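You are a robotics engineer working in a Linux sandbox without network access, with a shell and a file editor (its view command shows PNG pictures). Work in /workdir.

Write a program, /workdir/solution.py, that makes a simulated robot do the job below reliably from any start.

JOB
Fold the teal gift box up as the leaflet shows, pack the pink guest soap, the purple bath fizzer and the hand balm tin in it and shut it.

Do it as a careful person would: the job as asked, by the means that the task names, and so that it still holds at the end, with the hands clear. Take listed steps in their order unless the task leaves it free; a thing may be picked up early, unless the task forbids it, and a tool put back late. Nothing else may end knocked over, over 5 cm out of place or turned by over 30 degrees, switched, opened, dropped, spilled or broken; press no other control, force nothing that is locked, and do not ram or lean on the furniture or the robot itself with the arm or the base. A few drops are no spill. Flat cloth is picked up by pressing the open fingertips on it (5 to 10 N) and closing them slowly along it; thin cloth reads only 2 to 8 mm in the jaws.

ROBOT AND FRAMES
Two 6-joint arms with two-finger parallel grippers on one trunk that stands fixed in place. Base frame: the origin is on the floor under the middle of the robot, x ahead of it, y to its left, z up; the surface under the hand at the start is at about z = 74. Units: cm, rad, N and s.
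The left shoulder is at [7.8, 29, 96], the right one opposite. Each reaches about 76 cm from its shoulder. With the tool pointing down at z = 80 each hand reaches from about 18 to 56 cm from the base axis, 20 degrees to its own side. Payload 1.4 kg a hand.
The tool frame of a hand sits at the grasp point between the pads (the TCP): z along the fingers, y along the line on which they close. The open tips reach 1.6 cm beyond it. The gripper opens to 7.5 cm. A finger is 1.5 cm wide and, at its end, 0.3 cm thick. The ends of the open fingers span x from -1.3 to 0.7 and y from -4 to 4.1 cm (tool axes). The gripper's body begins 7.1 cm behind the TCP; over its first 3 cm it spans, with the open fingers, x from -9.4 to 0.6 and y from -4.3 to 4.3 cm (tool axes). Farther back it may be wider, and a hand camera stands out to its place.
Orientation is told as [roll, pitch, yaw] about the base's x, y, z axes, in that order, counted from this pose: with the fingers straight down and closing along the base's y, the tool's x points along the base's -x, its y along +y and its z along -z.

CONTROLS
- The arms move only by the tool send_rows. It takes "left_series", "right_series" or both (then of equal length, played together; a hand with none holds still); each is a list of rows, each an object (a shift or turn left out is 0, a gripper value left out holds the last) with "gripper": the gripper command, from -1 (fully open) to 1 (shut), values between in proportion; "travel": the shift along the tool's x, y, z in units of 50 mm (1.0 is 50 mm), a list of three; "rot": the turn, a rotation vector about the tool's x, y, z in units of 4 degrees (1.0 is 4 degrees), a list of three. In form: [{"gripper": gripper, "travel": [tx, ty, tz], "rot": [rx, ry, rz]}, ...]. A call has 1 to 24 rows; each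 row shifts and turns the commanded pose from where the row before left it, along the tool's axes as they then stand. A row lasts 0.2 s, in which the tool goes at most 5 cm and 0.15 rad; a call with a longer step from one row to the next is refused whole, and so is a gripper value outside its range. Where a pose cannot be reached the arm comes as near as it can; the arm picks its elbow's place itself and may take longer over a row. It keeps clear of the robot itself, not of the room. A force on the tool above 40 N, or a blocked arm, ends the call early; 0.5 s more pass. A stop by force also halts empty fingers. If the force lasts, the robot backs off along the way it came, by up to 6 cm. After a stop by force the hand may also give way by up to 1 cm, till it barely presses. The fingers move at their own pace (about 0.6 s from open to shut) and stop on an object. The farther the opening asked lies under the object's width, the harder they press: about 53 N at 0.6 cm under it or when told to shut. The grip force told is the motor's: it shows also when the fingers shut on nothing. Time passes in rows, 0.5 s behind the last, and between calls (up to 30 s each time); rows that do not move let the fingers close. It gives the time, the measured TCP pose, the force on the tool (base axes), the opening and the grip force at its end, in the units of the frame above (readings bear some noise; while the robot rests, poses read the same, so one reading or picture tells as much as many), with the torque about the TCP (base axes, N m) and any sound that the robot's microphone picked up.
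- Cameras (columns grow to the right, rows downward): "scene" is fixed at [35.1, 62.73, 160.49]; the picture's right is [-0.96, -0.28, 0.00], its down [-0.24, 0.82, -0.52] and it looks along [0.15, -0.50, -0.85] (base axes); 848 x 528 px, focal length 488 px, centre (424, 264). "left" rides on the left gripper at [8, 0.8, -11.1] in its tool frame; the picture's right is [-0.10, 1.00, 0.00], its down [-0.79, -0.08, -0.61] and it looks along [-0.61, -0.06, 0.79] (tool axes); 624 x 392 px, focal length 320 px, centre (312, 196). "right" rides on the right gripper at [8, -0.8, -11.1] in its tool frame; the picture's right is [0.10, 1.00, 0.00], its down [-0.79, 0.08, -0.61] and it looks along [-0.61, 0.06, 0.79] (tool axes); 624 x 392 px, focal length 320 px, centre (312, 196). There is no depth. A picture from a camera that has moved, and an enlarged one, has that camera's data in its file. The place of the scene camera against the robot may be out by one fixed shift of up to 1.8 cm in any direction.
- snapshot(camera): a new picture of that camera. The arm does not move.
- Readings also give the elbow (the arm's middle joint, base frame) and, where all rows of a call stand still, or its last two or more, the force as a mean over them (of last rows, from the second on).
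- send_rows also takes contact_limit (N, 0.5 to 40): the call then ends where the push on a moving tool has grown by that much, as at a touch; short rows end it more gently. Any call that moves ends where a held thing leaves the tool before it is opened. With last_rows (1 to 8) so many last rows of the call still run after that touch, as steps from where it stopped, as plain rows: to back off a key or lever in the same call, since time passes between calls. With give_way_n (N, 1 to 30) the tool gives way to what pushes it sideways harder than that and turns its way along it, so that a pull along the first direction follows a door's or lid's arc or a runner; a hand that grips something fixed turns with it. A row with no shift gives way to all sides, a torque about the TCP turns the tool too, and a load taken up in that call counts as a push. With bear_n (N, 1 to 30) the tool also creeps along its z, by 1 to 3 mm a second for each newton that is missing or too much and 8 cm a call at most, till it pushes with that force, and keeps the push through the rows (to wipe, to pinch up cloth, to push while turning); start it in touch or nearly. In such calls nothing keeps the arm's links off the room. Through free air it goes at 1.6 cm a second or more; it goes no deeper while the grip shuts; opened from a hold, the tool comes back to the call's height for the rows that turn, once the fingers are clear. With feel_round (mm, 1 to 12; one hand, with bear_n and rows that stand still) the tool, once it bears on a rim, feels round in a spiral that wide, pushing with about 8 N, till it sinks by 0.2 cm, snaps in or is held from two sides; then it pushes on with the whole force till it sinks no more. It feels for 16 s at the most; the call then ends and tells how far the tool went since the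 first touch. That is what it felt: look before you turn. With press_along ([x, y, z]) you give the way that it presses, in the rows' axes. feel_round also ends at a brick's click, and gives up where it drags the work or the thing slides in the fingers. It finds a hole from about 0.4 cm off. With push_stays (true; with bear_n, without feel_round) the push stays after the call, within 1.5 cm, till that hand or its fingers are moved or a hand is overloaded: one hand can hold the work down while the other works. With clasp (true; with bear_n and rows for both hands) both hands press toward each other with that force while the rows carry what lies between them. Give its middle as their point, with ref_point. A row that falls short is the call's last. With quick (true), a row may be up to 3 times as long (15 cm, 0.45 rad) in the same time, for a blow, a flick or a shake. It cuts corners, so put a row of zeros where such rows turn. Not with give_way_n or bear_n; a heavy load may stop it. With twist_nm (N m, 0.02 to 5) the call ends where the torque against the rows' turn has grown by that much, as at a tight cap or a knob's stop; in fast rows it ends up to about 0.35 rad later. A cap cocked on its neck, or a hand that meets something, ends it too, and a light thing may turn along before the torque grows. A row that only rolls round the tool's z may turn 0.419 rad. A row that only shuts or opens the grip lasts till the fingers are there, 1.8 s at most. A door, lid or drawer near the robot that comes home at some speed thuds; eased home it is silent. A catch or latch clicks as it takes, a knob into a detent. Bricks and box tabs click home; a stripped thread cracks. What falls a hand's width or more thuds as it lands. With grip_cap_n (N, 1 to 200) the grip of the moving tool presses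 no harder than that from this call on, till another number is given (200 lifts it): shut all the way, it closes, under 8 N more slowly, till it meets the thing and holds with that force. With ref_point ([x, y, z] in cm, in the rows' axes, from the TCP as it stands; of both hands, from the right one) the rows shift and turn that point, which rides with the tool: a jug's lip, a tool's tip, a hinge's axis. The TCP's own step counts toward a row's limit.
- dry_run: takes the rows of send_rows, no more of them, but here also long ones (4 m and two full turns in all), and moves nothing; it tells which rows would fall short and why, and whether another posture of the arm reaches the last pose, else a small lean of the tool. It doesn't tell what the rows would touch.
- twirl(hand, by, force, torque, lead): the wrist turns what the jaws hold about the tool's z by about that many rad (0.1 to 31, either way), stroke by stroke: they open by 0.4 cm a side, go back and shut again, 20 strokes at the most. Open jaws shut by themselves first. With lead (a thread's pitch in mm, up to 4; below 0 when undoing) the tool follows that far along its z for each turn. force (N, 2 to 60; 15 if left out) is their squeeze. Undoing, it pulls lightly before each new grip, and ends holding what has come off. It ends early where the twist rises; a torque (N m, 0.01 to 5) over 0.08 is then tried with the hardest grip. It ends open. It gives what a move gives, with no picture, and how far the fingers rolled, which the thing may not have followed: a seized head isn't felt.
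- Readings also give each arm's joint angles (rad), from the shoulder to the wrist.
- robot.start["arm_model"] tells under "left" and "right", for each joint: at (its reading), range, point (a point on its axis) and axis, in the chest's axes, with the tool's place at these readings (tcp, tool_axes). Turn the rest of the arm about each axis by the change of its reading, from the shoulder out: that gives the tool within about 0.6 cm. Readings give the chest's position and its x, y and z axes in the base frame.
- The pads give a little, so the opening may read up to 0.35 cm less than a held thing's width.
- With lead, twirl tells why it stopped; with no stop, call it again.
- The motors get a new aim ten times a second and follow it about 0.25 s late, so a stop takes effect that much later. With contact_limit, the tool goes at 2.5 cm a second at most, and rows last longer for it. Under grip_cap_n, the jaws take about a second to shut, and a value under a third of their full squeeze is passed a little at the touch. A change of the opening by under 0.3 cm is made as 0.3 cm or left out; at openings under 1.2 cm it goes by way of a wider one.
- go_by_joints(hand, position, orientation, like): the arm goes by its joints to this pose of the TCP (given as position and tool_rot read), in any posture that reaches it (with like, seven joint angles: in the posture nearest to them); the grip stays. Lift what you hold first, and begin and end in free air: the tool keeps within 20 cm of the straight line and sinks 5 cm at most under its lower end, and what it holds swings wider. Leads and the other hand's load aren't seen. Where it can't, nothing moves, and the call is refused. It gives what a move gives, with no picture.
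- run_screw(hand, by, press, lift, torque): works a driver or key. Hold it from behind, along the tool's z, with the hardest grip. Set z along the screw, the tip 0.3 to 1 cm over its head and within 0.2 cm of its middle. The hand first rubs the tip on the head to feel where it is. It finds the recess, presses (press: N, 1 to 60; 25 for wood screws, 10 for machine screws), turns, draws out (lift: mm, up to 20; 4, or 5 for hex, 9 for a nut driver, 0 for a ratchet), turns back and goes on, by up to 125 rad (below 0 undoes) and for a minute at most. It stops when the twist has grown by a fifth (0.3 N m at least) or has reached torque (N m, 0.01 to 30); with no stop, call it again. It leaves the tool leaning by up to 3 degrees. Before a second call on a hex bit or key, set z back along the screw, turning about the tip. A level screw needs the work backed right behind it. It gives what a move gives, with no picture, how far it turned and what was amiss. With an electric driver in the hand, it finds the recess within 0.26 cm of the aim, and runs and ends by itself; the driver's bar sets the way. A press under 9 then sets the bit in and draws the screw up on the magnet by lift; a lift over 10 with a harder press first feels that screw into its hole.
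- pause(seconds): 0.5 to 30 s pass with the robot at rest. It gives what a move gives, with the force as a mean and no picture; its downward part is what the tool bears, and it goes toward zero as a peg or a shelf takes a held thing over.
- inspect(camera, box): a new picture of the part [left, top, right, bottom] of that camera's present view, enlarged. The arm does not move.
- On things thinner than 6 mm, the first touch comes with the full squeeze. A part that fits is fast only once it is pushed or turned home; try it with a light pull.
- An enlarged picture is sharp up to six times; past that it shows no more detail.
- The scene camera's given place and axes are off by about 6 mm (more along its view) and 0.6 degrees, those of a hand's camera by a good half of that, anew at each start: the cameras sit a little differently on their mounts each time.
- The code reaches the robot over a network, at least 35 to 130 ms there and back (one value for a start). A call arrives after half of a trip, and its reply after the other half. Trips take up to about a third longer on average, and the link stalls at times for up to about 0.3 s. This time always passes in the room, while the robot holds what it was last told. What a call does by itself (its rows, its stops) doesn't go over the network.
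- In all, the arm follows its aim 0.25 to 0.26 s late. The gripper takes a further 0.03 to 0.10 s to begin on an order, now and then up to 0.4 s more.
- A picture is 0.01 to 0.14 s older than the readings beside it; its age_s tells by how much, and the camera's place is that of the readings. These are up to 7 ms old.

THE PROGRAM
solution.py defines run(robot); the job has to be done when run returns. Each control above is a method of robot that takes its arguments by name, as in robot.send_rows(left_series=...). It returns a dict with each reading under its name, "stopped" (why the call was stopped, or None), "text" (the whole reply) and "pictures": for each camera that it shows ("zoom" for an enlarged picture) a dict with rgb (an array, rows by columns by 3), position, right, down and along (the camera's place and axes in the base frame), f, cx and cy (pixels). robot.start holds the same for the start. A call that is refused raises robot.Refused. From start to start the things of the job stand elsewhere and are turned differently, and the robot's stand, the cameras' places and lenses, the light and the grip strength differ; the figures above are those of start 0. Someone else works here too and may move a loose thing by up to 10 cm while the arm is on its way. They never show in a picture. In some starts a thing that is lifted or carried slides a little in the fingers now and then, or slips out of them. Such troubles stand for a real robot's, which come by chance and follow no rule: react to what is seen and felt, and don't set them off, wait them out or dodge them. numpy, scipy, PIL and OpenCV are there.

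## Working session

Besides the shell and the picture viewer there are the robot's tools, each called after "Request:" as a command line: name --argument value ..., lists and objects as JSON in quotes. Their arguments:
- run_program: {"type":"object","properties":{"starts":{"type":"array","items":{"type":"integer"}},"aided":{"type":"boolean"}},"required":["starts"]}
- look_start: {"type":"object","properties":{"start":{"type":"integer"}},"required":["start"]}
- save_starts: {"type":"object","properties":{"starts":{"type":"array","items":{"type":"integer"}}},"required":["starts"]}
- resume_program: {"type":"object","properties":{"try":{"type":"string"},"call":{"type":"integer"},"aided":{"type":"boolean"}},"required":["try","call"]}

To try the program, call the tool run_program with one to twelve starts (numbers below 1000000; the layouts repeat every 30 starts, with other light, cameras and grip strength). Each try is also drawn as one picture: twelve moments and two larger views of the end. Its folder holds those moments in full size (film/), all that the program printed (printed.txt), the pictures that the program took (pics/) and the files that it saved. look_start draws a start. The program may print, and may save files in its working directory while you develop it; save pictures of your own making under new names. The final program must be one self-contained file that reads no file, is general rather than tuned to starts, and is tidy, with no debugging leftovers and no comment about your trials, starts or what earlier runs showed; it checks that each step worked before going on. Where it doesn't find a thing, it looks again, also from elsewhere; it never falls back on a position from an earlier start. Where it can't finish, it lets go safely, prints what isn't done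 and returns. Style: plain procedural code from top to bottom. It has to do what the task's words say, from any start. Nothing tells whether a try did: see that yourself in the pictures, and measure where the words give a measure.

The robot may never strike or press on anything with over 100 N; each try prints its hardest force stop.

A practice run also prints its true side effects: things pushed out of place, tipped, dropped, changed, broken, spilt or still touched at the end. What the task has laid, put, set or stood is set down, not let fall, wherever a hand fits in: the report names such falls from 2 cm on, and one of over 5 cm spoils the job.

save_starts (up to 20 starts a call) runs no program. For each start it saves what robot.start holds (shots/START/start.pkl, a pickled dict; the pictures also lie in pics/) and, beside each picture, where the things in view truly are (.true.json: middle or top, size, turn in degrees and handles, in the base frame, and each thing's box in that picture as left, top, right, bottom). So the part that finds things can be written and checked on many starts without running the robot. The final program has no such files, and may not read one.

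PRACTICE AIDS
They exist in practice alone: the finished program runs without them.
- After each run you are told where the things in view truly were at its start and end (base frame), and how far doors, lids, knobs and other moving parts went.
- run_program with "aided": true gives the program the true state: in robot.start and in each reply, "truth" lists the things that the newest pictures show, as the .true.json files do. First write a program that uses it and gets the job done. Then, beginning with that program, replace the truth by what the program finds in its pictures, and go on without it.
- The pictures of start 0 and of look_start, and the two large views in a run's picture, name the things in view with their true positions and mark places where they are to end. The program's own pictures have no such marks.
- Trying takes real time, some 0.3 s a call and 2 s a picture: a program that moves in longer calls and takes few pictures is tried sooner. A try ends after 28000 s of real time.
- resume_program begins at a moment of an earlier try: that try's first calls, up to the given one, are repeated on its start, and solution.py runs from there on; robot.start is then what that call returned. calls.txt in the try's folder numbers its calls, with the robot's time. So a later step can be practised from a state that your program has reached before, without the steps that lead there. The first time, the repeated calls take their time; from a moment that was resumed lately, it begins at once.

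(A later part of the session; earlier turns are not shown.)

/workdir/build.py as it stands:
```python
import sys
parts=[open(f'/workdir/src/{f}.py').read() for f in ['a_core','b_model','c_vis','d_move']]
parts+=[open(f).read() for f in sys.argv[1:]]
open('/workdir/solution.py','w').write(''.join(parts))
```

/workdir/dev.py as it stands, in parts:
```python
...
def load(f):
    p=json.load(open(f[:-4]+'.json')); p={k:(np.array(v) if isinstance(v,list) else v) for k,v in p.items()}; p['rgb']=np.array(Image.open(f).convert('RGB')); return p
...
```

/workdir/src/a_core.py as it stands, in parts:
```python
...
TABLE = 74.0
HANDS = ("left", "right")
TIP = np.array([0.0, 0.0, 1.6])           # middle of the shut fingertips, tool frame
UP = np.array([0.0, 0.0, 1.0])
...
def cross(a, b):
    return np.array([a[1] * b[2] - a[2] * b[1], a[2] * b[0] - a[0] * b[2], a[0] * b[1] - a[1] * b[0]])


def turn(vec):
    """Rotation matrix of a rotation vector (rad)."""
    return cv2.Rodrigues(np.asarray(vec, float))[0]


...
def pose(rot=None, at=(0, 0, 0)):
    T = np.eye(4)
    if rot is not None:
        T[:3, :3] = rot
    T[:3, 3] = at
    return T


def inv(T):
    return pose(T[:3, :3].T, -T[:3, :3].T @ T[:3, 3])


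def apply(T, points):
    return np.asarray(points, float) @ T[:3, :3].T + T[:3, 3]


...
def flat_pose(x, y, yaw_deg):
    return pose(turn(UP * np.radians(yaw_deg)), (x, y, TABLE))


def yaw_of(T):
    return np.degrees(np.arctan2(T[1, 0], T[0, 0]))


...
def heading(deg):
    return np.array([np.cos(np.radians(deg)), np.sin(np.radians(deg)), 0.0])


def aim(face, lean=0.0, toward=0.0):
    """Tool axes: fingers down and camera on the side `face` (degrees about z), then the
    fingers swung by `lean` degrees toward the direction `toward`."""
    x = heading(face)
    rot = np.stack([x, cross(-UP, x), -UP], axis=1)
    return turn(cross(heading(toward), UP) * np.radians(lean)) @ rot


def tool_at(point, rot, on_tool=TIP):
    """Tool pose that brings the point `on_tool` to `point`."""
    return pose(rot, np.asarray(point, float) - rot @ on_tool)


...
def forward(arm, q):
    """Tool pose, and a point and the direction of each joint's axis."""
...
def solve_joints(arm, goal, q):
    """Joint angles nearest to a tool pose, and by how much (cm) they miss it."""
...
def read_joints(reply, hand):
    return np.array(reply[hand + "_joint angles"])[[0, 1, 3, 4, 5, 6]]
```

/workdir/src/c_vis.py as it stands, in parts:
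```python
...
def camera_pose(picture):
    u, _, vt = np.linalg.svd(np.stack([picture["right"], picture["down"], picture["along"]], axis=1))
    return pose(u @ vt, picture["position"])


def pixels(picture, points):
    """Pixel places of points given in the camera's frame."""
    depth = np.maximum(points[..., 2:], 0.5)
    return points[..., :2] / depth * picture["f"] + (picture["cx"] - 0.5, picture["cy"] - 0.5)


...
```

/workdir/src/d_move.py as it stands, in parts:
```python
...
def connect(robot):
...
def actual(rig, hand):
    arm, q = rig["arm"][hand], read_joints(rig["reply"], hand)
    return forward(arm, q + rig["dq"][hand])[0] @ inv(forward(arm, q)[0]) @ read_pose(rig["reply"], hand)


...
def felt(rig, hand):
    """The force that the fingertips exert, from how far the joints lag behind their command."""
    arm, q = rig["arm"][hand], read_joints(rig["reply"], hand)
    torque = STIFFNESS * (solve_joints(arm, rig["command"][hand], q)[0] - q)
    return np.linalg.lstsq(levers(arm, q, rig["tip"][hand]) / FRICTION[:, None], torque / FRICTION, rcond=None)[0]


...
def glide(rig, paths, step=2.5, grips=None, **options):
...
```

```bash
cd /workdir && cat src/c_vis.py src/d_move.py exph.py exp.py
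```

```text
# ---------------------------------------------------------------- pictures

def camera_pose(picture):
    u, _, vt = np.linalg.svd(np.stack([picture["right"], picture["down"], picture["along"]], axis=1))
    return pose(u @ vt, picture["position"])


def pixels(picture, points):
    """Pixel places of points given in the camera's frame."""
    depth = np.maximum(points[..., 2:], 0.5)
    return points[..., :2] / depth * picture["f"] + (picture["cx"] - 0.5, picture["cy"] - 0.5)


def sample(image, places):
    flat = places.reshape(-1, places.shape[-2], 2).astype(np.float32)
    values = cv2.remap(image, flat[..., 0], flat[..., 1], cv2.INTER_LINEAR, borderMode=cv2.BORDER_REPLICATE)
    return values.reshape(places.shape[:-1] + image.shape[2:])


def tealness(picture):
    rgb = cv2.GaussianBlur(picture["rgb"].astype(np.float32), (0, 0), 0.8) + 6
    return np.log(rgb[..., 1] / rgb[..., 0])


def covered(poses, eye, points, short_of=None):
    """Which rays from the eye through the points meet a panel (at least `short_of` cm before the point)."""
    hit = np.zeros(len(points), bool)
    for name, T in poses.items():
        back = inv(T)
        e, p = apply(back, eye), apply(back, points)
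        t = (THICK / 2 - e[2]) / (p[:, 2] - e[2] + 1e-9)
        ok = (t > 0) & ~hit
        if short_of is not None:
            ok &= (1 - t) * np.linalg.norm(p - e, axis=1) > short_of
        at = (e + t[ok, None] * (p[ok] - e))[:, :2]
        within = inside(at, PANELS[name]["outline"])
        if name == "floor":
            within &= ~(inside(at, SLOTS[0]) | inside(at, SLOTS[1]))
        hit[ok] |= within
    return hit


def fit_flat(picture, view, level, reaches=(24, 12, 6, 3, 3)):
    """view: box frame -> camera frame"""
    teal = tealness(picture)
    h, w = teal.shape
    poses = panel_poses({})
    use = ~RIM["crease"]
    at0, out = RIM["at"][use], RIM["out"][use]
    for reach in reaches:
        eye = inv(view)[:3, 3]
        at = at0 + np.where(((eye - at0) * out).sum(1) > 0, -1, 1)[:, None] * UP * THICK / 2
        P = apply(view, at)
        uv = pixels(picture, P)
        tang = pixels(picture, apply(view, at + 0.1 * np.cross(UP, out))) - uv
        n = np.stack([tang[:, 1], -tang[:, 0]], 1)
        n /= np.linalg.norm(n, axis=1)[:, None]
        n *= np.sign(((pixels(picture, apply(view, at + 0.1 * out)) - uv) * n).sum(1))[:, None]
        ok = (P[:, 2] > 3) & (uv > 3).all(1) & (uv < (w - 4, h - 4)).all(1)
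        ok &= ~covered(poses, eye, at0 + 0.4 * out)
        P, uv, n = P[ok], uv[ok], n[ok]
        steps = np.arange(-reach - 3, reach + 3.1, 0.5)
        prof = sample(teal, uv[:, None] + n[:, None] * steps[:, None])
        inner, outer = prof[:, :-12], prof[:, 12:]
        good = (inner > level[0]) & (outer < level[1])
        drop = (prof[:, 4:-8] - prof[:, 8:-4]) * good
        drop = drop * (1 - 0.3 * np.abs(steps[6:-6]) / reach)
        k = drop.argmax(1)
        found = drop.max(1) > 0.15
        d = steps[6:-6][k]
        P, n, d = P[found], n[found], d[found]
        g = np.c_[n, -(n * P[:, :2]).sum(1) / P[:, 2]] * (picture["f"] / P[:, 2:])
        J = np.c_[g, np.cross(P, g)]
        x = np.zeros(6)
        for scale in (reach, reach / 2, reach / 4, max(reach / 6, 0.7)):
            wt = 1 / (1 + ((J @ x - d) / scale) ** 2) ** 2
            x = np.linalg.solve(J.T @ (J * wt[:, None]) + np.diag([1, 1, 1, 400, 400, 400]) * 0.5, J.T @ (wt * d))
        view = pose(turn(x[3:]), x[:3]) @ view
    res = J @ x - d
    return view, (np.abs(res) < 1.2).sum(), ok.sum(), np.median(np.abs(res))


# ---------------------------------------------------------------- moving

STIFFNESS = np.array([80.0, 80, 80, 10, 10, 10])      # N m per rad
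FRICTION = np.array([0.4, 0.7, 0.7, 0.06, 0.06, 0.06])  # N m
NO_PUSH = np.zeros(3)


def connect(robot):
    start = robot.start
    rig = {"robot": robot, "reply": start,
           "arm": {h: make_arm(start, h) for h in HANDS},
           "command": {h: read_pose(start, h) for h in HANDS},
           "dq": {h: np.zeros(6) for h in HANDS}, "aim": {}, "tip": {h: TIP for h in HANDS}}
    return rig


def actual(rig, hand):
    arm, q = rig["arm"][hand], read_joints(rig["reply"], hand)
    return forward(arm, q + rig["dq"][hand])[0] @ inv(forward(arm, q)[0]) @ read_pose(rig["reply"], hand)


def levers(arm, q, tip):
    """Joint torques (N m) per newton at the fingertips."""
    T, points, axes = forward(arm, q)
    return np.cross(axes, apply(T, tip) - points) / 100


def felt(rig, hand):
    """The force that the fingertips exert, from how far the joints lag behind their command."""
    arm, q = rig["arm"][hand], read_joints(rig["reply"], hand)
    torque = STIFFNESS * (solve_joints(arm, rig["command"][hand], q)[0] - q)
    return np.linalg.lstsq(levers(arm, q, rig["tip"][hand]) / FRICTION[:, None], torque / FRICTION, rcond=None)[0]


def aimed(rig, hand):
    return rig["aim"].get(hand) or (actual(rig, hand), NO_PUSH)


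def command_for(rig, hand, q, push):
    """The pose to command so that the arm stands at the true joint angles q and exerts the force `push`."""
    arm = rig["arm"][hand]
    return forward(arm, q - rig["dq"][hand] + levers(arm, q, rig["tip"][hand]) @ push / STIFFNESS)[0]


def rows_between(A, B, step=4.9, twist=0.145):
    d = inv(A) @ B
    return max(1, int(np.ceil(max(np.linalg.norm(d[:3, 3]) / step, np.linalg.norm(turn_vec(d[:3, :3])) / twist) - 1e-6)))


def send(rig, commands, grips=None, **options):
    """Plays equally long lists of commanded poses for one or both hands."""
    rows = {h: [] for h in commands}
    for goals in zip(*commands.values()):
        count = max(rows_between(rig["command"][h], goal) for h, goal in zip(commands, goals))
        for hand, goal in zip(commands, goals):
            first = rig["command"][hand]
            for t in (np.arange(count) + 1) / count:
                step = inv(rig["command"][hand]) @ blend(first, goal, t)
                rig["command"][hand] = blend(first, goal, t)
                row = {"travel": (step[:3, 3] / 5).tolist(), "rot": (np.degrees(turn_vec(step[:3, :3])) / 4).tolist()}
                if grips and hand in grips:
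                    row["gripper"] = float(1 - grips[hand] / 3.75)
                rows[hand].append(row)
    for first in range(0, len(rows[hand]), 24):
        rig["reply"] = rig["robot"].send_rows(**{h + "_series": r[first:first + 24] for h, r in rows.items()}, **options)
        if rig["reply"]["stopped"] or "short" in rig["reply"]["text"]:
            print("STOP", rig["reply"]["time_s"], [l for l in rig["reply"]["text"].split("\n") if "short" in l or "stop" in l])
            for hand in commands:
                rig["command"][hand] = read_pose(rig["reply"], hand)
                rig["aim"].pop(hand, None)
            return False
    return True


def glide(rig, paths, step=2.5, grips=None, **options):
    paths = {h: [w if isinstance(w, tuple) else (w, NO_PUSH) for w in p] for h, p in paths.items()}
    commands = {h: [] for h in paths}
    last = {h: aimed(rig, h) for h in paths}
    q = {h: read_joints(rig["reply"], h) + rig["dq"][h] for h in paths}
    for k in range(max(len(p) for p in paths.values())):
        goals = {h: p[min(k, len(p) - 1)] for h, p in paths.items()}
        count = max(max(rows_between(last[h][0], goals[h][0], step, min(0.13, 0.08 * step + 0.03)),
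                        int(np.ceil(np.linalg.norm(goals[h][1] - last[h][1]) / (4 * step)))) for h in paths)
        for h in paths:
            for t in (np.arange(count) + 1) / count:
                q[h], miss = solve_joints(rig["arm"][h], blend(last[h][0], goals[h][0], t), q[h])
                if miss > 0.3 and t == 1: print("MISS", h, round(miss, 1), q[h])
                commands[h].append(command_for(rig, h, q[h], last[h][1] + t * (goals[h][1] - last[h][1])))
        last = goals
    rig["aim"].update(last)
    return send(rig, commands, grips, **options)

import pickle
np.set_printoptions(precision=2,suppress=True,linewidth=200)
LOG=open('log.txt','w')
def log(*a): print(*a,file=LOG,flush=True)
SHORT={'left side':'side-','right side':'side+','left front ear':'fe-','right front ear':'fe+','left back ear':'be-','right back ear':'be+','front wall':'front','wall top':'top','inner wall':'inner','back wall':'back','lid':'lid','left lid wing':'wing-','right lid wing':'wing+','lid flap':'flap'}
def tbox(rig):
    T={t['name']:t for t in rig['reply']['truth']}
    return T.get('teal gift box')
def st(rig,B,tag='',hands=HANDS):
    r=rig['reply']; s=f"{r['time_s']:.0f} {tag}"
    for h in hands:
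        s+=f" {h[0].upper()}{apply(inv(B)@actual(rig,h),rig['tip'][h])} F{np.round(B[:3,:3].T@felt(rig,h),1)}"
    b=tbox(rig)
    if b: s+=f" box{apply(inv(B),b['centre'])} {b['yaw']:.0f} t{b['tilt']}"
    s+=' '+' '.join(f"{SHORT[t['name'][14:]]}={t['now']:.1f}" for t in r['truth'] if 'now' in t and abs(t['now'])>.15)
    for k in r:
        if 'sound' in k or 'heard' in k: s+=f' {k}:{r[k]}'
    log(s)
def zoom(rig,P,half=60):
    sc=rig['scene']; uv=pixels(sc,apply(inv(camera_pose(sc)),np.array([P])))[0]
    rig['robot'].inspect(camera='scene',box=[int(uv[0]-half*1.6),int(uv[1]-half),int(uv[0]+half*1.6),int(uv[1]+half)])
def begin0(robot):
    rig=connect(robot); rig['scene']=robot.start['pictures']['scene']
    rig['dq']={'left':np.radians([0.78,0,0.53,-0.91,1.5,-1.17]),'right':np.radians([-0.54,0.94,-0.81,1.99,1.62,3.27])}
    return rig

def begin18(robot):
    rig=connect(robot); rig['scene']=robot.start['pictures']['scene']
    rig['dq']={'left':np.radians([-0.76,1.26,-0.39,2.69,1.25,7.1]),'right':np.radians([0.09,-0.29,1.57,-0.81,-1.15,-5.56])}
    return rig,flat_pose(41.6,11.6,16.8)@pose(None,(-.77,.31,0))

def ang(rig,n):
    for t in rig['reply']['truth']:
        if 'now' in t and SHORT[t['name'][14:]]==n: return t['now']
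    return np.nan
def swing(R,lean,toward): return turn(cross(heading(toward),UP)*np.radians(lean))@R
def lowtip(R,y=0): return np.array([-.55*np.sign(R[2,0]),y,1.6])
def W(B,p,R,F=(0,0,0),tip=TIP): return (B@tool_at(p,R,tip),B[:3,:3]@np.array(F,float))
def tipnow(rig,B,h): return apply(inv(B)@actual(rig,h),rig['tip'][h])
def boxnow(rig,off=(-.77,.31)):
    T={t['name']:t for t in rig['reply']['truth']}
    b=T['teal gift box']; return flat_pose(b['centre'][0]+off[0]*.96-off[1]*.29,b['centre'][1]+off[0]*.29+off[1]*.96,b['yaw'])
def hold(rig,B,h,u,v,face,lean,n=16):
    R=aim(face,lean,face+180); tip=rig['tip'][h]=lowtip(R)
    glide(rig,{h:[W(B,(u,v,12),R,tip=tip)]},4,{h:5})
    glide(rig,{h:[W(B,(u,v,1.5),R,tip=tip)]},3)
    glide(rig,{h:[W(B,(u,v,.3),R,tip=tip),W(B,(u,v,.3),R,(0,0,-n),tip)]},.8); st(rig,B,'press',[h])
def rise(rig,h,z=14):
    T,F=aimed(rig,h); A=actual(rig,h); U=A.copy(); U[2,3]=TABLE+z
    glide(rig,{h:[A,U]},3)
def lift(rig,B,h,c,out,L,R,r,push=3.5):
    o=heading(out); c=np.array([*c,.13])
    tip=rig['tip'][h]=lowtip(R,2*np.sign(R[:,1]@o))
    V=lambda p,F=(0,0,0): W(B,p,R,F,tip)
    glide(rig,{h:[V(c+o*(L+1)+UP*8)]},4,{h:4})
    glide(rig,{h:[V(c+o*(L+1)+UP*1)]},3)
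    glide(rig,{h:[V(c+o*(L+1)-UP*.13),V(c+o*(L+1)-UP*.13,(0,0,-3))]},.5)
    z0=tipnow(rig,B,h)[2]; st(rig,B,'land',[h])
    p=c+o*(L-2.2); p[2]=z0
    glide(rig,{h:[V(p,-2*UP)]},.6); st(rig,B,'slide',[h])
    p=tipnow(rig,B,h)
    glide(rig,{h:[V(p,-push*o-.7*UP)]},.8); st(rig,B,'in',[h])
    p=tipnow(rig,B,h); c=p-o*L; path=[]
    for a in range(10,81,10):
        t=np.radians(a); d=o*np.cos(t)+UP*np.sin(t); n=UP*np.cos(t)-o*np.sin(t); k=np.clip((a-40)/40,0,1)
        path.append(V(c+d*(L+k*(r-L)),n*min(2,a/8)*5.3/L-d*push*(1-k)))
    glide(rig,{h:path[:4]},1.2); st(rig,B,'up40',[h])
    glide(rig,{h:path[4:]},1.2); st(rig,B,'up80',[h])
    return c+UP*.13
def arc(rig,B,h,c,o,w,r,R,a0,a1,f,step=1.2):
    path=[]
    for a in np.linspace(a0,a1,int(abs(a1-a0)/12)+2)[1:]:
        t=np.radians(a); d=o*np.cos(t)+w*np.sin(t); n=w*np.cos(t)-o*np.sin(t)
        path.append(W(B,c+d*r-n*.13,R,n*f*(a-a0)/(a1-a0) if a1>a0 else n*0,rig['tip'][h]))
    glide(rig,{h:path},step)
    p=tipnow(rig,B,h)-c
    st(rig,B,f'arc{a1} at{np.degrees(np.arctan2(p@w,p@o))%360:.0f} r{np.hypot(p@w,p@o):.1f}',[h])

def run(robot):
    rig,B=begin18(robot)
    glide(rig,{'left':[W(B,(12,14,14),aim(110,20,300))],'right':[W(B,(-3,-10,14),aim(240,20,40))]},4,{'left':7.5,'right':0})
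    robot.snapshot(camera='scene')
    h='right'; R=swing(aim(270,20,90),30,0); tip=rig['tip'][h]=lowtip(R)
    glide(rig,{h:[W(B,(-2,1,8),R,tip=tip),W(B,(-2,1,1.5),R,tip=tip)]},3)
    glide(rig,{h:[W(B,(-2,1,.3),R,tip=tip),W(B,(-2,1,.3),R,(0,0,-20),tip)]},.8); log(rig['reply']['right_force'])
    h='left'; o=heading(0); L=5.25; push=5; A=lambda: ang(rig,'side+')
    for pre,lx,ly,land in ((0,4,20,2),(0,4,20,9),(1,4,20,2),(1,4,10,2),(1,8,20,2),(1,15,20,2),(1,6,35,2),(2,8,20,2),(2,15,20,2),(2,25,20,2)):
        R=swing(aim(90,ly,270),lx,180); c=np.array([9.65,3,.13])
        tip=rig['tip'][h]=lowtip(R,3.75*np.sign(R[:,1]@o))
        V=lambda p,F=(0,0,0): W(B,p,R,F,tip)
        glide(rig,{h:[V(c+o*(L-.7)+UP*1.5),V(c+o*(L-.7),-2*UP),V(c+o*(L-.7)+UP*1.5)]},1.5)
        s=f'pre{pre} lx{lx} ly{ly} land{land}: flat {A()}'
        for k in range(2 if pre else 1):
            R0=R
            if pre==2 and k==0: R=swing(aim(90,ly,270),6,180)
            glide(rig,{h:[V(c+o*(L+1)+UP*.7),V(c+o*(L+1)-UP*.4),V(c+o*(L+1)-UP*.4,(0,0,-2))]},1)
            z0=tipnow(rig,B,h)[2]
            p=c+o*(L-2.2); p[2]=z0
            glide(rig,{h:[V(p,-2*UP)]},.8)
            p=tipnow(rig,B,h); s+=f' | at {p[0]:.2f},{p[2]:.2f} {A()}'
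            if land>2: glide(rig,{h:[V(p,-land*UP-3*o)]},.8)
            glide(rig,{h:[V(p,-push*o-1.5*UP)]},.8)
            p=tipnow(rig,B,h); cc=p-o*L
            for a in ((3,) if pre and k==0 else (5,8,11)):
                t=np.radians(a); d=o*np.cos(t)+UP*np.sin(t); n=UP*np.cos(t)-o*np.sin(t)
                glide(rig,{h:[V(cc+d*L,n*(1.3+a*.31)-d*push)]},.4); s+=f' up {A()}'
                if tipnow(rig,B,h)[0]<p[0]-1.5: break
            else:
                if pre==2 or k==1 or not pre: glide(rig,{h:[V(p+UP*.12,-o*2)]},.4); s+=f' dn {A()}'
                q=tipnow(rig,B,h)
                glide(rig,{h:[V(q+o*1)]},.4); s+=f' off {A()}'
            R=R0
        log(s)
```

```bash
cd /workdir && cat design.py dev.py mont.py
```

```text
from dev import *
from scipy.spatial import cKDTree
START=pickle.load(open('shots/0/start.pkl','rb'))
ARM={h:make_arm(START,h) for h in HANDS}
Q0={h:read_joints(START,h) for h in HANDS}
def hand_cloud(w):
    pts=[]
    for z in np.arange(1.6,-7.2,-0.6):
        xlo=np.interp(-z,[-1.6,3.2,4.5,5.5,8],[-0.5,-5,-8,-9.4,-9.4])
        t=np.interp(-z,[-1.6,1.5,5.6,7],[0.2,0.7,2.4,4.3])
        for x in np.linspace(xlo,0.6,max(2,int((0.6-xlo)/0.8))):
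            for s in (1,-1):
                pts.append((x,s*min(4.5,max(t,w/2+min(t,0.9))),z)); pts.append((x,s*w/2,z))
    for z in (-7.1,-8.6,-10.1):
        for x in np.linspace(-9.4,0.6,9):
            for y in np.linspace(-4.3,4.3,7): pts.append((x,y,z))
    for z in np.arange(-10,-24,-1.5):
        for a in np.arange(0,6.28,0.5): pts.append((-4.4+3.3*np.cos(a),3.3*np.sin(a),z))
    for x in (6.5,8,9.7):
        for y in (-2.1,0,2.1):
            for z in (-10.3,-12,-13.8): pts.append((x,y,z))
    for x in np.arange(0,7,1.2):
        for y in (-1.5,1.5): pts.append((x,y,-13.5))
    return np.array(pts)
CL={}
def cloud(h,T,w):
    if w not in CL: CL[w]=hand_cloud(w)
    return apply(T,CL[w])
def ik(h,T):
    q,miss=solve_joints(ARM[h],T,Q0[h])
    if miss>0.05:
        az=np.arctan2(T[1,3]-ARM[h]['point'][0][1],T[0,3]-6)
        for roll in (-1.5,0,1.5):
            q1=Q0[h].copy(); q1[5]=roll
            q2,m2=solve_joints(ARM[h],T,q1)
            if m2<miss: q,miss=q2,m2
    r=ARM[h]['range']; marg=np.minimum(q-r[:,0],r[:,1]-q)
    return q,miss,marg
def stretch(h,q):
    _,p,a=forward(ARM[h],q)
    return np.linalg.norm(np.cross(p[3]-p[1],a[1]))
def report(h,T,tag=''):
    q,miss,marg=ik(h,T)
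    return f"{tag} {h[0]} miss{miss:.1f} marg{marg.min():.2f}(j{marg.argmin()}) str{stretch(h,q):.1f} q{q}"
def gap(Tl,wl,Tr,wr):
    return cKDTree(cloud('left',Tl,wl)).query(cloud('right',Tr,wr))[0].min()
def box_cloud(B,folds,names=None):
    pts=[]
    for n,T in panel_poses(folds).items():
        if names and n not in names: continue
        o=PANELS[n]['outline']; lo,hi=o.min(0),o.max(0)
        g=np.array([(a,b) for a in np.arange(lo[0]+.01,hi[0],.5) for b in np.arange(lo[1]+.01,hi[1],.5)])
        g=g[inside(g,o)]; pts.append(apply(B@T,np.c_[g,np.full(len(g),.13)]))
    return np.vstack(pts)
if 0:
    for h in HANDS:
        print(ARM[h]['range'].T); T,p,a=forward(ARM[h],Q0[h]); print(Q0[h]); print(apply(inv(T),p)); print(p)
    print(np.linalg.norm(np.cross(p[2]-p[1],a[1])),np.linalg.norm(np.cross(p[3]-p[2],a[1])))
    for y in (0,4,8):
        for f in (180,200,270):
            print(report('right',tool_at((40,y,74.3),aim(f)),f'hold {y} {f}'))
    for x,y in ((55.7,10),(55.7,15),(53.7,15),(24.3,12),(22,12)):
        s=1 if x>40 else -1
        for f,l2 in ((90,0),(90,20),(90,35),(270,0),(270,20)):
            R=turn(np.array([-1.,0,0])*np.radians(l2))@aim(f,8,180 if s>0 else 0)
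            tip=np.array([0,2*np.sign(R[0,1]*s),1.6])
            T=tool_at((x,y,74),R,tip); c=cloud('left',T,4)
            print(report('left',T,f'side {x},{y} f{f} l{l2}'),'minx',c[:,0].min().round(1))
def swing(R,lean,toward): return turn(cross(heading(toward),UP)*np.radians(lean))@R
def lowtip(R,y=0): return np.array([-.55*np.sign(R[2,0]),y,1.6])
STIFF=np.array([80.0,80,80,10,10,10])
def commanded(h,T,tip,F,dq=0):
    q=ik(h,T)[0]; _,p,a=forward(ARM[h],q); J=np.cross(a,apply(T,tip)-p)/100
    return forward(ARM[h],q-dq+J@F/STIFF)[0]
def compl(h,T,tip):
    q=ik(h,T)[0]; _,p,a=forward(ARM[h],q); J=np.cross(a,apply(T,tip)-p)/100
    return 100*J.T@(J/STIFF[:,None])
import json,glob,pickle,numpy as np,cv2
from PIL import Image
for _f in ['a_core','b_model','c_vis']:
    exec(compile(open(f'/workdir/src/{_f}.py').read(),_f,'exec'))
np.set_printoptions(precision=2,suppress=True,linewidth=170)
def load(f):
    p=json.load(open(f[:-4]+'.json')); p={k:(np.array(v) if isinstance(v,list) else v) for k,v in p.items()}; p['rgb']=np.array(Image.open(f).convert('RGB')); return p
def true_box(things):
    T={t['name']:t for t in things}; b=T['teal gift box']
    # refine by pivots
    return flat_pose(b['centre'][0],b['centre'][1],b['yaw'])
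def start_truth(s):
    th=[]
    for c in ['scene','left','right']: th+=json.load(open(f'/workdir/shots/{s}/pics/000_{c}.true.json'))['things']
    return th
def draw(p,view,folds={},col=(255,0,0),im=None):
    im=p['rgb'].copy() if im is None else im
    for n,T in panel_poses(folds).items():
        o=PANELS[n]['outline']; P=apply(view@T,np.c_[o,np.full(len(o),THICK/2)])
        if (P[:,2]<1).any(): continue
        cv2.polylines(im,[(pixels(p,P)*16).astype(np.int32)],True,col,1,cv2.LINE_AA,4)
    return im
import sys
from PIL import Image, ImageDraw
def mont(files,out='a.png',cols=2,w=848):
    ims=[Image.open(f).convert('RGB') for f in files]
    ims=[i.resize((w,int(i.height*w/i.width)),Image.LANCZOS) for i in ims]
    h=max(i.height for i in ims); rows=(len(ims)+cols-1)//cols
    W=Image.new('RGB',(w*cols,h*rows))
    for k,i in enumerate(ims):
        ImageDraw.Draw(i).text((4,4),files[k].split('/')[-1],fill=(255,0,0))
        W.paste(i,((k%cols)*w,(k//cols)*h))
    W.save(out)
if __name__=='__main__':
    mont(sys.argv[3:],cols=int(sys.argv[1]),w=int(sys.argv[2]))
```

View /workdir/start0/pics/000_scene.png

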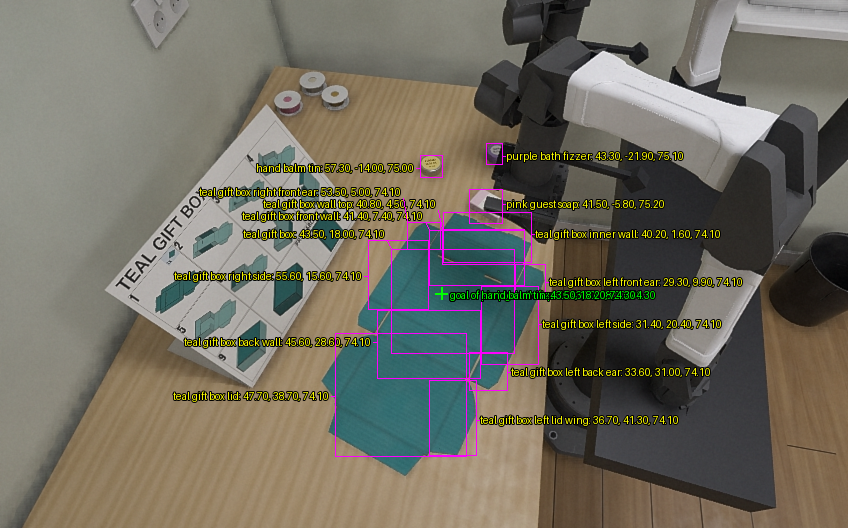

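```bash
cd /workdir && ls runs; ls runs/018_start18 runs/018_start18/film; cat runs/018_start18/log.txt | cut -c1-220; ls pics; python3 -c "
import json
d=json.load(open('shots/18/pics/000_scene.true.json'))
for t in d['things']: print(t)
"
```

```text
002_start0
003_start0
004_start0
004_start18
004_start2
005_start0
006_start0
007_start0
008_start0
009_start0
010_start18
011_start18
012_start18
013_start18
014_start18
015_start18
016_start18
017_start18
018_start18
runs/018_start18:
calls.txt
film
film.png
log.txt
pics
printed.txt
solution.py

runs/018_start18/film:
00_0s.png
01_17s.png
02_28s.png
03_44s.png
04_61s.png
05_72s.png
06_89s.png
07_100s.png
08_119s.png
09_139s.png
10_155s.png
11_175s.png
[-0.9, -1.2, 19.9]
pre0 lx4 ly20 land2: flat 0.0 | at 14.65,-0.23 1.8 up 4.7 up 7.6 up 0.0
pre0 lx4 ly20 land9: flat 0.0 | at 14.63,-0.28 1.1 up 3.9 up 7.6 up 9.4 dn 2.7 off 1.2
pre1 lx4 ly20 land2: flat 1.2 | at 14.60,-0.28 3.1 up 2.4 off 1.0 | at 14.60,-0.32 2.8 up 3.7 up 6.8 up 9.5 dn 1.8 off 0.8
pre1 lx4 ly10 land2: flat 0.8 | at 14.53,-0.32 0.8 up 1.2 off 0.0 | at 14.47,-0.36 0.0 up -0.0
pre1 lx8 ly20 land2: flat -0.0 | at 14.51,-0.51 -0.0 up 1.6 off 1.2 | at 14.55,-0.47 1.2 up 4.0 up 7.6 up 9.9 dn -0.0 off -0.0
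pre1 lx15 ly20 land2: flat -0.0 | at 14.55,-0.48 -0.0 up 2.7 off 1.3 | at 14.54,-0.53 1.2 up 6.1 up 8.1 up 12.3 dn 2.3 off 1.3
pre1 lx6 ly35 land2: flat -0.0 | at 14.48,-0.46 0.2 up 2.2 off 1.3 | at 14.53,-0.41 1.2 up 3.3 up 7.7 up 11.0 dn 3.1 off 1.2
pre2 lx8 ly20 land2: flat 1.2 | at 14.55,-0.46 1.1 up 2.5 dn 1.7 off 1.3 | at 14.52,-0.50 1.3 up 4.4 up 5.7 up 9.0 dn 2.7 off 1.3
pre2 lx15 ly20 land2: flat 1.3 | at 14.50,-0.47 1.2 up 2.8 dn 2.7 off 1.3 | at 14.47,-0.57 1.3 up 4.7 up 6.7 up 12.0 dn 2.8 off 1.4
pre2 lx25 ly20 land2: flat 1.4 | at 14.52,-0.45 1.3 up 2.4 dn 2.0 off 1.3 | at 15.04,-0.34 1.2 up 6.0 up 6.4 up 12.0 dn 1.2 off 0.0
{'name': 'teal gift box', 'centre': [41.6, 11.6, 74.1], 'size': [19.3, 16.3, 0.3], 'yaw': 17.0, 'tilt': 0, 'foot_top_z': [74.0, 74.3], 'box': [331, 222, 482, 339]}
{'name': 'pink guest soap', 'centre': [29.4, -14.4, 75.2], 'size': [7.8, 5.0, 2.4], 'yaw': -113.0, 'tilt': 0, 'foot_top_z': [74.0, 76.4], 'box': [361, 403, 402, 461]}
{'name': 'teal gift box inside', 'top': [41.5, 11.8, 74.3], 'size': [16.6, 12.6], 'yaw': 17.0}
{'name': 'purple bath fizzer', 'centre': [48.6, -14.2, 75.1], 'size': [4.8, 4.8, 2.2], 'yaw': 37.0, 'tilt': 0, 'foot_top_z': [74.0, 76.2], 'box': [489, 373, 523, 409]}
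{'name': 'hand balm tin', 'centre': [52.4, -26.2, 75.0], 'size': [5.2, 5.2, 2.0], 'yaw': 71.0, 'tilt': 0, 'foot_top_z': [74.0, 76.0], 'box': [547, 436, 586, 477]}
{'name': 'teal gift box left side', 'centre': [29.8, 8.0, 74.1], 'moves': 'turns', 'axis': [-0.29, 0.96, 0.0], 'pivot': [32.3, 8.8, 74.1], 'now': 0.0, 'shut_open': [90.0, 0.0], 'box': [305, 273, 384, 355]}
{'name': 'teal gift box left front ear', 'centre': [32.9, -2.3, 74.1], 'handles': [[34.6, -4.1, 74.1]], 'moves': 'turns', 'axis': [-0.96, -0.29, 0.0], 'pivot': [32.0, 0.5, 74.1], 'now': -0.0, 'shut_open': [90.0, 0.0], 'box': [357, 338, 405, 378]}
{'name': 'teal gift box left back ear', 'centre': [26.7, 18.3, 74.1], 'handles': [[27.0, 20.8, 74.1]], 'moves': 'turns', 'axis': [0.96, 0.29, 0.0], 'pivot': [27.4, 15.5, 74.1], 'now': 0.0, 'shut_open': [90.0, 0.0], 'box': [294, 252, 331, 287]}
{'name': 'teal gift box front wall', 'centre': [44.7, 1.2, 74.1], 'moves': 'turns', 'axis': [-0.96, -0.29, 0.0], 'pivot': [43.9, 3.8, 74.1], 'now': -0.0, 'shut_open': [90.0, 0.0], 'box': [386, 281, 503, 363]}
{'name': 'teal gift box back wall', 'centre': [38.4, 22.0, 74.1], 'moves': 'turns', 'axis': [0.96, 0.29, 0.0], 'pivot': [39.2, 19.4, 74.1], 'now': -0.0, 'shut_open': [90.0, 0.0], 'box': [315, 205, 423, 272]}
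{'name': 'teal gift box wall top', 'centre': [45.6, -1.6, 74.1], 'moves': 'turns', 'axis': [-0.96, -0.29, 0.0], 'pivot': [45.5, -1.3, 74.1], 'now': -0.0, 'shut_open': [90.0, 0.0], 'box': [407, 302, 503, 364]}
{'name': 'teal gift box left lid wing', 'centre': [24.5, 28.9, 74.1], 'handles': [[22.6, 29.6, 74.1]], 'moves': 'turns', 'axis': [-0.29, 0.96, 0.0], 'pivot': [26.6, 29.1, 74.1], 'now': 0.0, 'shut_open': [90.0, 0.0], 'box': [260, 202, 315, 252]}
{'name': 'teal gift box inner wall', 'centre': [46.4, -4.4, 74.1], 'handles': [[47.0, -6.2, 74.1]], 'moves': 'turns', 'axis': [-0.96, -0.29, 0.0], 'pivot': [45.7, -1.9, 74.1], 'now': -0.0, 'shut_open': [90.0, 0.0], 'box': [409, 305, 522, 388]}
{'name': 'teal gift box lid', 'centre': [35.4, 31.8, 74.1], 'moves': 'turns', 'axis': [0.96, 0.29, 0.0], 'pivot': [37.6, 24.5, 74.1], 'now': 0.0, 'shut_open': [90.0, 0.0], 'box': [275, 176, 405, 251]}
{'name': 'teal gift box right side', 'centre': [53.3, 15.2, 74.1], 'moves': 'turns', 'axis': [0.29, -0.96, 0.0], 'pivot': [50.8, 14.4, 74.1], 'now': 0.0, 'shut_open': [90.0, 0.0], 'box': [425, 211, 505, 279]}
{'name': 'teal gift box right front ear', 'centre': [56.5, 4.9, 74.1], 'handles': [[56.7, 2.6, 74.1]], 'moves': 'turns', 'axis': [-0.96, -0.29, 0.0], 'pivot': [55.7, 7.7, 74.1], 'now': -0.0, 'shut_open': [90.0, 0.0], 'box': [482, 265, 522, 303]}
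```

```bash
cd /workdir && head -12 runs/018_start18/calls.txt | cut -c1-200; cat runs/018_start18/printed.txt | head -30; cat d4.py; cat d2.py; cat kin1.py
```

```text
1 3.4 s send_rows
2 3.5 s snapshot
3 5.9 s send_rows
4 8.2 s send_rows
5 11.6 s send_rows
6 13.2 s send_rows
7 14.8 s send_rows
8 15.9 s send_rows
9 17.1 s send_rows
10 17.9 s send_rows
11 18.6 s send_rows
12 20.0 s send_rows
MISS left 2.6 [ 0.16  1.48  0.19  1.51  1.07 -1.09]
MISS left 3.3 [ 0.16  1.48  0.26  1.51  1.07 -1.09]
MISS left 5.0 [ 0.16  1.4   0.36  1.51  1.07 -1.09]
MISS left 5.3 [ 0.15  1.36  0.46  1.44  1.07 -1.1 ]
MISS left 4.8 [ 0.15  1.38  0.46  1.43  1.07 -1.1 ]
MISS left 4.8 [ 0.15  1.38  0.46  1.43  1.07 -1.1 ]
MISS left 1.2 [ 0.16  1.54  0.17  1.51  1.07 -1.1 ]
MISS left 4.8 [ 0.16  1.37  0.46  1.42  1.07 -1.09]
MISS left 4.5 [ 0.16  1.35  0.5   1.4   1.07 -1.09]
MISS left 4.4 [ 0.16  1.34  0.52  1.4   1.07 -1.09]
MISS left 3.6 [ 0.16  1.34  0.55  1.38  1.07 -1.09]
MISS left 2.8 [ 0.15  1.32  0.6   1.38  1.07 -1.09]
from design import *
B=flat_pose(41.6,11.6,16.8)@pose(None,(-.77,.31,0))
for name,Rh,w,ph in (('shut270',swing(aim(270,20,90),30,0),0,(0,0,.3)),('shut180',swing(aim(180,35,0),20,90),0,(0,0,.3)),('two200',aim(200,35,20),5,(0,0,.3)),('two200',aim(200,35,20),5,(-1,-2,.3))):
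  Th=B@tool_at(ph,Rh,lowtip(Rh)); Ch=commanded('right',Th,lowtip(Rh),np.array([0,0,-20.])); s=name+report('right',Th)[:32]
  for ly,p,F in ((25,(15,3,0),(-9,0,3)),(25,(14,3,2.5),(-9,0,3)),(25,(9.6,3,4),(-4,0,0)),(25,(6.5,3,2.8),(-3,0,-3))):
    R=swing(aim(90,ly,270),8,180); tip=lowtip(R,2*np.sign(R[:,1]@heading(0)))
    T=B@tool_at(p,R,tip); C=commanded('left',T,tip,B[:3,:3]@F)
    s+=f" | {gap(C,4,Ch,w):.1f} {gap(T,4,Th,w):.1f}"
  print(s, cloud('right',Th,w).min(0))
print(report('left',B@tool_at((15.8,3,0),R,tip)))
from design import *
def swing(R,lean,toward): return turn(cross(heading(toward),UP)*np.radians(lean))@R
def ops():
    holdR=('right',6,aim(180,20,0),np.array([.55,0,1.6]),[(0,-4.3,.3)])
    holdL=('left',6,aim(180,20,0),np.array([.55,0,1.6]),[(0,4.3,.3)])
    o={'holdR':(holdR,None),'holdL':(holdL,None)}
    for s,n in ((1,'far'),(-1,'near')):
        R=swing(aim(90,35,270),8,90+90*s)
        o[n]=(('left',4,R,np.array([.55,2*np.sign(R[0,1]*s),1.6]),[(s*15.8,4,0),(s*10,4,4.2),(s*6,4,2.8)]),holdR)
        R=swing(aim(180,20,0),25,270)
        o[n+'be']=(('left',0,R,TIP,[(s*11.5,12.5,2.5),(s*5,8,2.5),(s*6.5,4.5,2.5)]),holdR)
        R=swing(aim(180,20,0),25,90)
        o[n+'fe']=(('right',0,R,TIP,[(s*11.5,-12.5,2.5),(s*5,-8,2.5),(s*6.5,-4.5,2.5)]),holdL)
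    R=swing(aim(180,20,0),8,90)
    o['front']=(('right',4,R,np.array([.55,-2,1.6]),[(0,-20.3,0),(0,-8.5,10)]),holdL)
    o['pinch']=(('right',4,aim(180,20,0),TIP,[(0,-7.8,2)]),holdL)
    return o
for x0,y0,yaw in ((40,10,0),(39,8,20),(45,8,20),(45,8,30),(45,12,15),(45,5,0)):
    B=flat_pose(x0,y0,yaw); print('--',x0,y0,yaw); s=''
    for n,(op,hold) in ops().items():
        h,w,R,tip,pts=op; ms=[];st=[];gp=[99];mx=[];mi=[]
        for p in pts:
            T=B@tool_at(p,R,tip); q,miss,marg=ik(h,T); ms.append(marg.min()); st.append(stretch(h,q)); mi.append(miss)
            mx.append(cloud(h,T,w)[:,0].min())
            if hold:
                Th=B@tool_at(hold[4][0],hold[2],hold[3])
                gp.append(gap(T,w,Th,hold[1]))
        s+=f"{n}: m{min(ms):.2f} s{max(st):.0f} g{min(gp):.1f} x{min(mx):.0f}{' MISS' if max(mi)>.1 else ''} | "
    print(s)
from dev import *
from scipy.optimize import least_squares
for run in ['004_start0','004_start18','004_start2']:
    data,st=pickle.load(open(f'runs/{run}/data.pkl','rb'))
    B=true_box(st['truth'])
    obs=[]
    for hand,T,r,p in data:
        C=camera_pose(p)
        try: v,n,m,res=fit_flat(p,inv(C)@B,(0.3,0.2),(60,40,24,12,6,3,3))
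        except Exception as e: continue
        H=read_pose(r,hand); q=read_joints(r,hand)
        arm=make_arm(st,hand)
        if n>60 and n>0.5*m: obs.append((hand,q,H,inv(H)@C,inv(v),arm,T))
    print(run,len(obs))
    print(' fk err',np.abs([forward(o[5],o[1])[0][:3,3]-o[2][:3,3] for o in obs]).max(0),' cmd-read',np.mean([o[6][:3,3]-o[2][:3,3] for o in obs],0),np.std([o[6][:3,3]-o[2][:3,3] for o in obs],0))
    def resid(x,model):
        Bx=B@pose(turn([0,0,x[2]]),[x[0],x[1],0]); out=[]
        for hand,q,H,M,CB,arm,T in obs:
            y=x[3:21] if hand=='left' else x[21:39]
            F,pts,ax=forward(arm,q)
            dq=y[:6].copy()
            if model>=2:
                com=[(pts[1]+pts[2])/2,(pts[2]+pts[3])/2,pts[3],(pts[4]+pts[5])/2,apply(F,[-4.4,0,-9])]
                mass=[1.3,1.0,.4,.4,.7]; tau=np.zeros(6)
                for j in range(1,6):
                    for k in range(j-1,5): tau[j]+=np.cross(com[k]-pts[j],[0,0,-9.8*mass[k]/100])@ax[j]
                dq+=y[12:18]*tau
            Ht=forward(arm,q+dq)[0]@inv(F)@H
            Ct=Ht@pose(turn(y[9:12]),y[6:9])@M
            Ho=Bx@CB@inv(M); Hp=Ct@inv(M)
            out.append(np.r_[Ho[:3,3]-Hp[:3,3],np.degrees(turn_vec(Ho[:3,:3]@Hp[:3,:3].T))*.3])
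        pr=np.r_[x[:2]*2,x[2]*10,np.tile(np.r_[[1]*6,[.2]*3,[10]*3,[3]*6],2)*x[3:]]
        return np.r_[np.ravel(out),pr]
    r=resid(np.zeros(39),1)[:-39].reshape(-1,6); print(' raw',r.std(0),np.abs(r).max(0))
    for model in (1,2):
        s=least_squares(resid,np.zeros(39),args=(model,),loss='soft_l1',f_scale=.2)
        r=s.fun[:-39].reshape(-1,6)
        print(' model',model,'rms',r.std(0),'max',np.abs(r).max(0),'box',s.x[:3])
        for y in (s.x[3:21],s.x[21:]): print('    dq',np.degrees(y[:6]),'mount',y[6:9],np.degrees(y[9:12]),'flex',np.degrees(y[12:]))
```

View /workdir/runs/018_start18/film/05_72s.png

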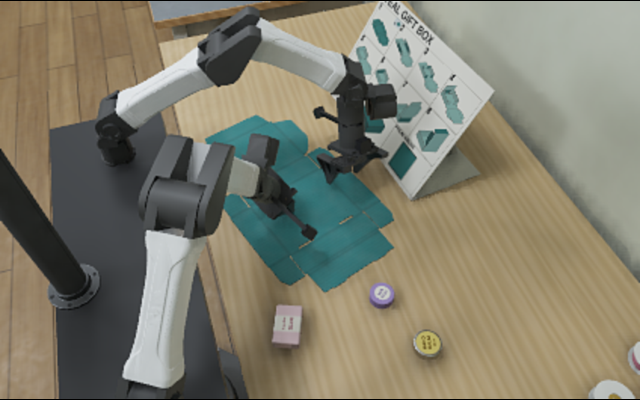

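```bash
cd /workdir && cp exph.py exph_old.py && cat > exph.py <<'EOF'

import pickle
np.set_printoptions(precision=2,suppress=True,linewidth=200)
LOG=open('log.txt','w')
def log(*a): print(*a,file=LOG,flush=True)
SHORT={'left side':'side-','right side':'side+','left front ear':'fe-','right front ear':'fe+','left back ear':'be-','right back ear':'be+','front wall':'front','wall top':'top','inner wall':'inner','back wall':'back','lid':'lid','left lid wing':'wing-','right lid wing':'wing+','lid flap':'flap'}
class Count:
    def __init__(s,robot,n=0): s.r=robot; s.n=n; s.start=robot.start; s.Refused=robot.Refused; s.truth={}; s.note(robot.start)
    def note(s,r):
        for t in r.get('truth',[]): s.truth[t['name']]=t
        for l in r.get('text','').split('\n'):
            if any(w in l.lower() for w in ('click','thud','sound','heard','crack')): log('  SOUND',l[:200])
    def __getattr__(s,k):
        f=getattr(s.r,k)
        def g(**kw):
            s.n+=1; r=f(**kw); s.note(r); return r
        return g
def save(rig,name):
    pickle.dump(({k:v for k,v in rig.items() if k!='robot'},rig['robot'].n,rig['robot'].truth),open(f'cp_{name}.pkl','wb')); log('CP',name,'call',rig['robot'].n,'t',rig['reply']['time_s'])
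def restore(robot,run,name):
    rig,n,truth=pickle.load(open(f'/workdir/runs/{run}/cp_{name}.pkl','rb')); rig['robot']=Count(robot,n); rig['robot'].truth={**truth,**rig['robot'].truth}; rig['reply']=robot.start if 'left_position' in robot.start else rig['reply']
    return rig
def angs(rig): return {SHORT[t['name'][14:]]:t['now'] for t in rig['robot'].truth.values() if 'now' in t}
def ang(rig,n): return angs(rig)[n]
def boxnow(rig,off=(-.77,.31)):
    b=rig['robot'].truth['teal gift box']; return flat_pose(b['centre'][0]+off[0]*.96-off[1]*.29,b['centre'][1]+off[0]*.29+off[1]*.96,b['yaw'])
def st(rig,B,tag='',hands=HANDS):
    r=rig['reply']; s=f"{r['time_s']:.0f} {tag}"
    for h in hands:
        s+=f" {h[0].upper()}{apply(inv(B)@actual(rig,h),rig['tip'][h])} F{np.round(B[:3,:3].T@felt(rig,h),1)}"
    b=rig['robot'].truth['teal gift box']; D=inv(B)@boxnow(rig)
    s+=f" box{D[:2,3].round(1)} {yaw_of(D):.0f} t{b['tilt']}"
    A=angs(rig); old=rig.get('old',{})
    s+=' '+' '.join(f"{k}={v:.1f}" for k,v in A.items() if abs(v-old.get(k,0))>.25); rig['old']={k:(v if abs(v-old.get(k,0))>.25 else old.get(k,0)) for k,v in A.items()}
    log(s)
def zoom(rig,P,half=60):
    sc=rig['scene']; uv=pixels(sc,apply(inv(camera_pose(sc)),np.array([P])))[0]
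    rig['robot'].inspect(camera='scene',box=[int(uv[0]-half*1.6),int(uv[1]-half),int(uv[0]+half*1.6),int(uv[1]+half)])
def begin18(robot):
    rig=connect(robot); rig['robot']=Count(robot); rig['scene']=robot.start['pictures']['scene']
    rig['dq']={'left':np.radians([-0.76,1.26,-0.39,2.69,1.25,7.1]),'right':np.radians([0.09,-0.29,1.57,-0.81,-1.15,-5.56])}
    return rig,flat_pose(41.6,11.6,16.8)@pose(None,(-.77,.31,0))
def swing(R,lean,toward): return turn(cross(heading(toward),UP)*np.radians(lean))@R
def lowtip(R,y=0): return np.array([-.55*np.sign(R[2,0]),y,1.6])
def W(B,p,R,F=(0,0,0),tip=TIP): return (B@tool_at(p,R,tip),B[:3,:3]@np.array(F,float))
def tipnow(rig,B,h): return apply(inv(B)@actual(rig,h),rig['tip'][h])
def best_joints(arm,T,q0):
    best=None
    for roll in (q0[5],-1.4,0,1.4):
        q,miss=solve_joints(arm,T,np.r_[q0[:5],roll])
        if best is None or miss<best[1]-.05: best=(q,miss)
        if miss<.05: break
    return best
def transit(rig,goals,grips=None,z=11):
    paths={}
    for h,T in goals.items():
        arm=rig['arm'][h]; A=actual(rig,h); A1=A.copy(); A1[2,3]=max(A[2,3],TABLE+z+1.6); T1=T.copy(); T1[2,3]=max(T[2,3],TABLE+z+1.6)
        qa=solve_joints(arm,A1,read_joints(rig['reply'],h)+rig['dq'][h])[0]; qb=best_joints(arm,T1,qa)[0]
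        paths[h]=[A,forward(arm,qa)[0]]+[forward(arm,qa+t*(qb-qa))[0] for t in (.25,.5,.75,1)]
    glide(rig,{h:p[:2] for h,p in paths.items()},3)
    glide(rig,{h:p[2:] for h,p in paths.items()},4.5,grips)
    glide(rig,{h:[T] for h,T in goals.items()},3)
def hold(rig,B,h,at,R,n=20,z=.3):
    tip=rig['tip'][h]=lowtip(R)
    transit(rig,{h:B@tool_at((*at,z+1.5),R,tip)},{h:0})
    glide(rig,{h:[W(B,(*at,z),R,tip=tip),W(B,(*at,z),R,(0,0,-n),tip)]},.8); st(rig,B,'press',[h])
def lift(rig,B,h,name,c,out,L,R,w=3,push=6,pre=1,lift_n=1.0,r=4.1):
    o=heading(out); c=np.array([*c,.13])
    tip=rig['tip'][h]=lowtip(R,w/2*np.sign(R[:,1]@o))
    V=lambda p,F=(0,0,0): W(B,p,R,F,tip)
    transit(rig,{h:V(c+o*(L+1)+UP*1.5)[0]},{h:w})
    for k in range(pre+1):
        glide(rig,{h:[V(c+o*(L+1)+UP*.7),V(c+o*(L+1)-UP*.4),V(c+o*(L+1)-UP*.4,(0,0,-2))]},1)
        z0=tipnow(rig,B,h)[2]; st(rig,B,'land',[h])
        p=c+o*(L-2.2); p[2]=z0
        glide(rig,{h:[V(p,-2*UP)]},.8); p=tipnow(rig,B,h); st(rig,B,'slide',[h])
        glide(rig,{h:[V(p,-push*o-1.5*UP)]},.8); p=tipnow(rig,B,h); cc=p-o*L; st(rig,B,'in',[h])
        def way(a):
            t=np.radians(a); d=o*np.cos(t)+UP*np.sin(t); n=UP*np.cos(t)-o*np.sin(t); k=np.clip((a-35)/45,0,1)
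            return V(cc+d*(L+k*(r-L)),n*lift_n*min(1.3+a*.31,5.5-k*2)-d*push*np.clip((60-a)/40,0,1))
        if k<pre:
            glide(rig,{h:[way(3)]},.4); st(rig,B,'pre',[h])
            glide(rig,{h:[V(tipnow(rig,B,h)+o)]},.4); st(rig,B,'off',[h])
    for aa in ((5,10),(15,20),(30,40),(50,60),(70,80)):
        glide(rig,{h:[way(a) for a in aa]},.5); st(rig,B,f'up{aa[-1]}',[h])
    return cc+UP*.13
def arc(rig,B,h,c,o,w,r,R,a0,a1,f0,f1,step=1.0):
    path=[]
    for a in np.linspace(a0,a1,int(abs(a1-a0)/12)+2)[1:]:
        t=np.radians(a); d=o*np.cos(t)+w*np.sin(t); n=w*np.cos(t)-o*np.sin(t)
        path.append(W(B,c+d*r-n*.13,R,n*(f0+(f1-f0)*(a-a0)/(a1-a0)),rig['tip'][h]))
    glide(rig,{h:path},step)
    p=tipnow(rig,B,h)-c
    st(rig,B,f'arc{a1} at{np.degrees(np.arctan2(p@w,p@o))%360:.0f} r{np.hypot(p@w,p@o):.1f}',[h])
EOF
cat > exp.py <<'EOF'

def run(robot):
    rig,B=begin18(robot)
    glide(rig,{'left':[W(B,(12,14,14),aim(110,20,300))],'right':[W(B,(-3,-10,14),aim(240,20,40))]},4,{'left':7.5,'right':0})
    rig['robot'].snapshot(camera='scene')
    hold(rig,B,'right',(-2,1),swing(aim(270,20,90),30,0))
    h='left'; R=swing(aim(90,20,270),15,180); o=heading(0)
    c=lift(rig,B,h,'side+',(9.65,3),0,5.25,R)
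    log('c',c); save(rig,'far80')
    a=80; f=3.5
    for top in (95,110,120,130,140):
        arc(rig,B,h,c,o,UP,4.1,R,a,top,f,3.5)
        if top in (120,140): zoom(rig,apply(B,(9,3,2)))
        a=top-55; f=0
        arc(rig,B,h,c,o,UP,4.1,R,top,a,3.5,0)
EOF
python3 build.py exph.py exp.py
```

```text
(no output)
```

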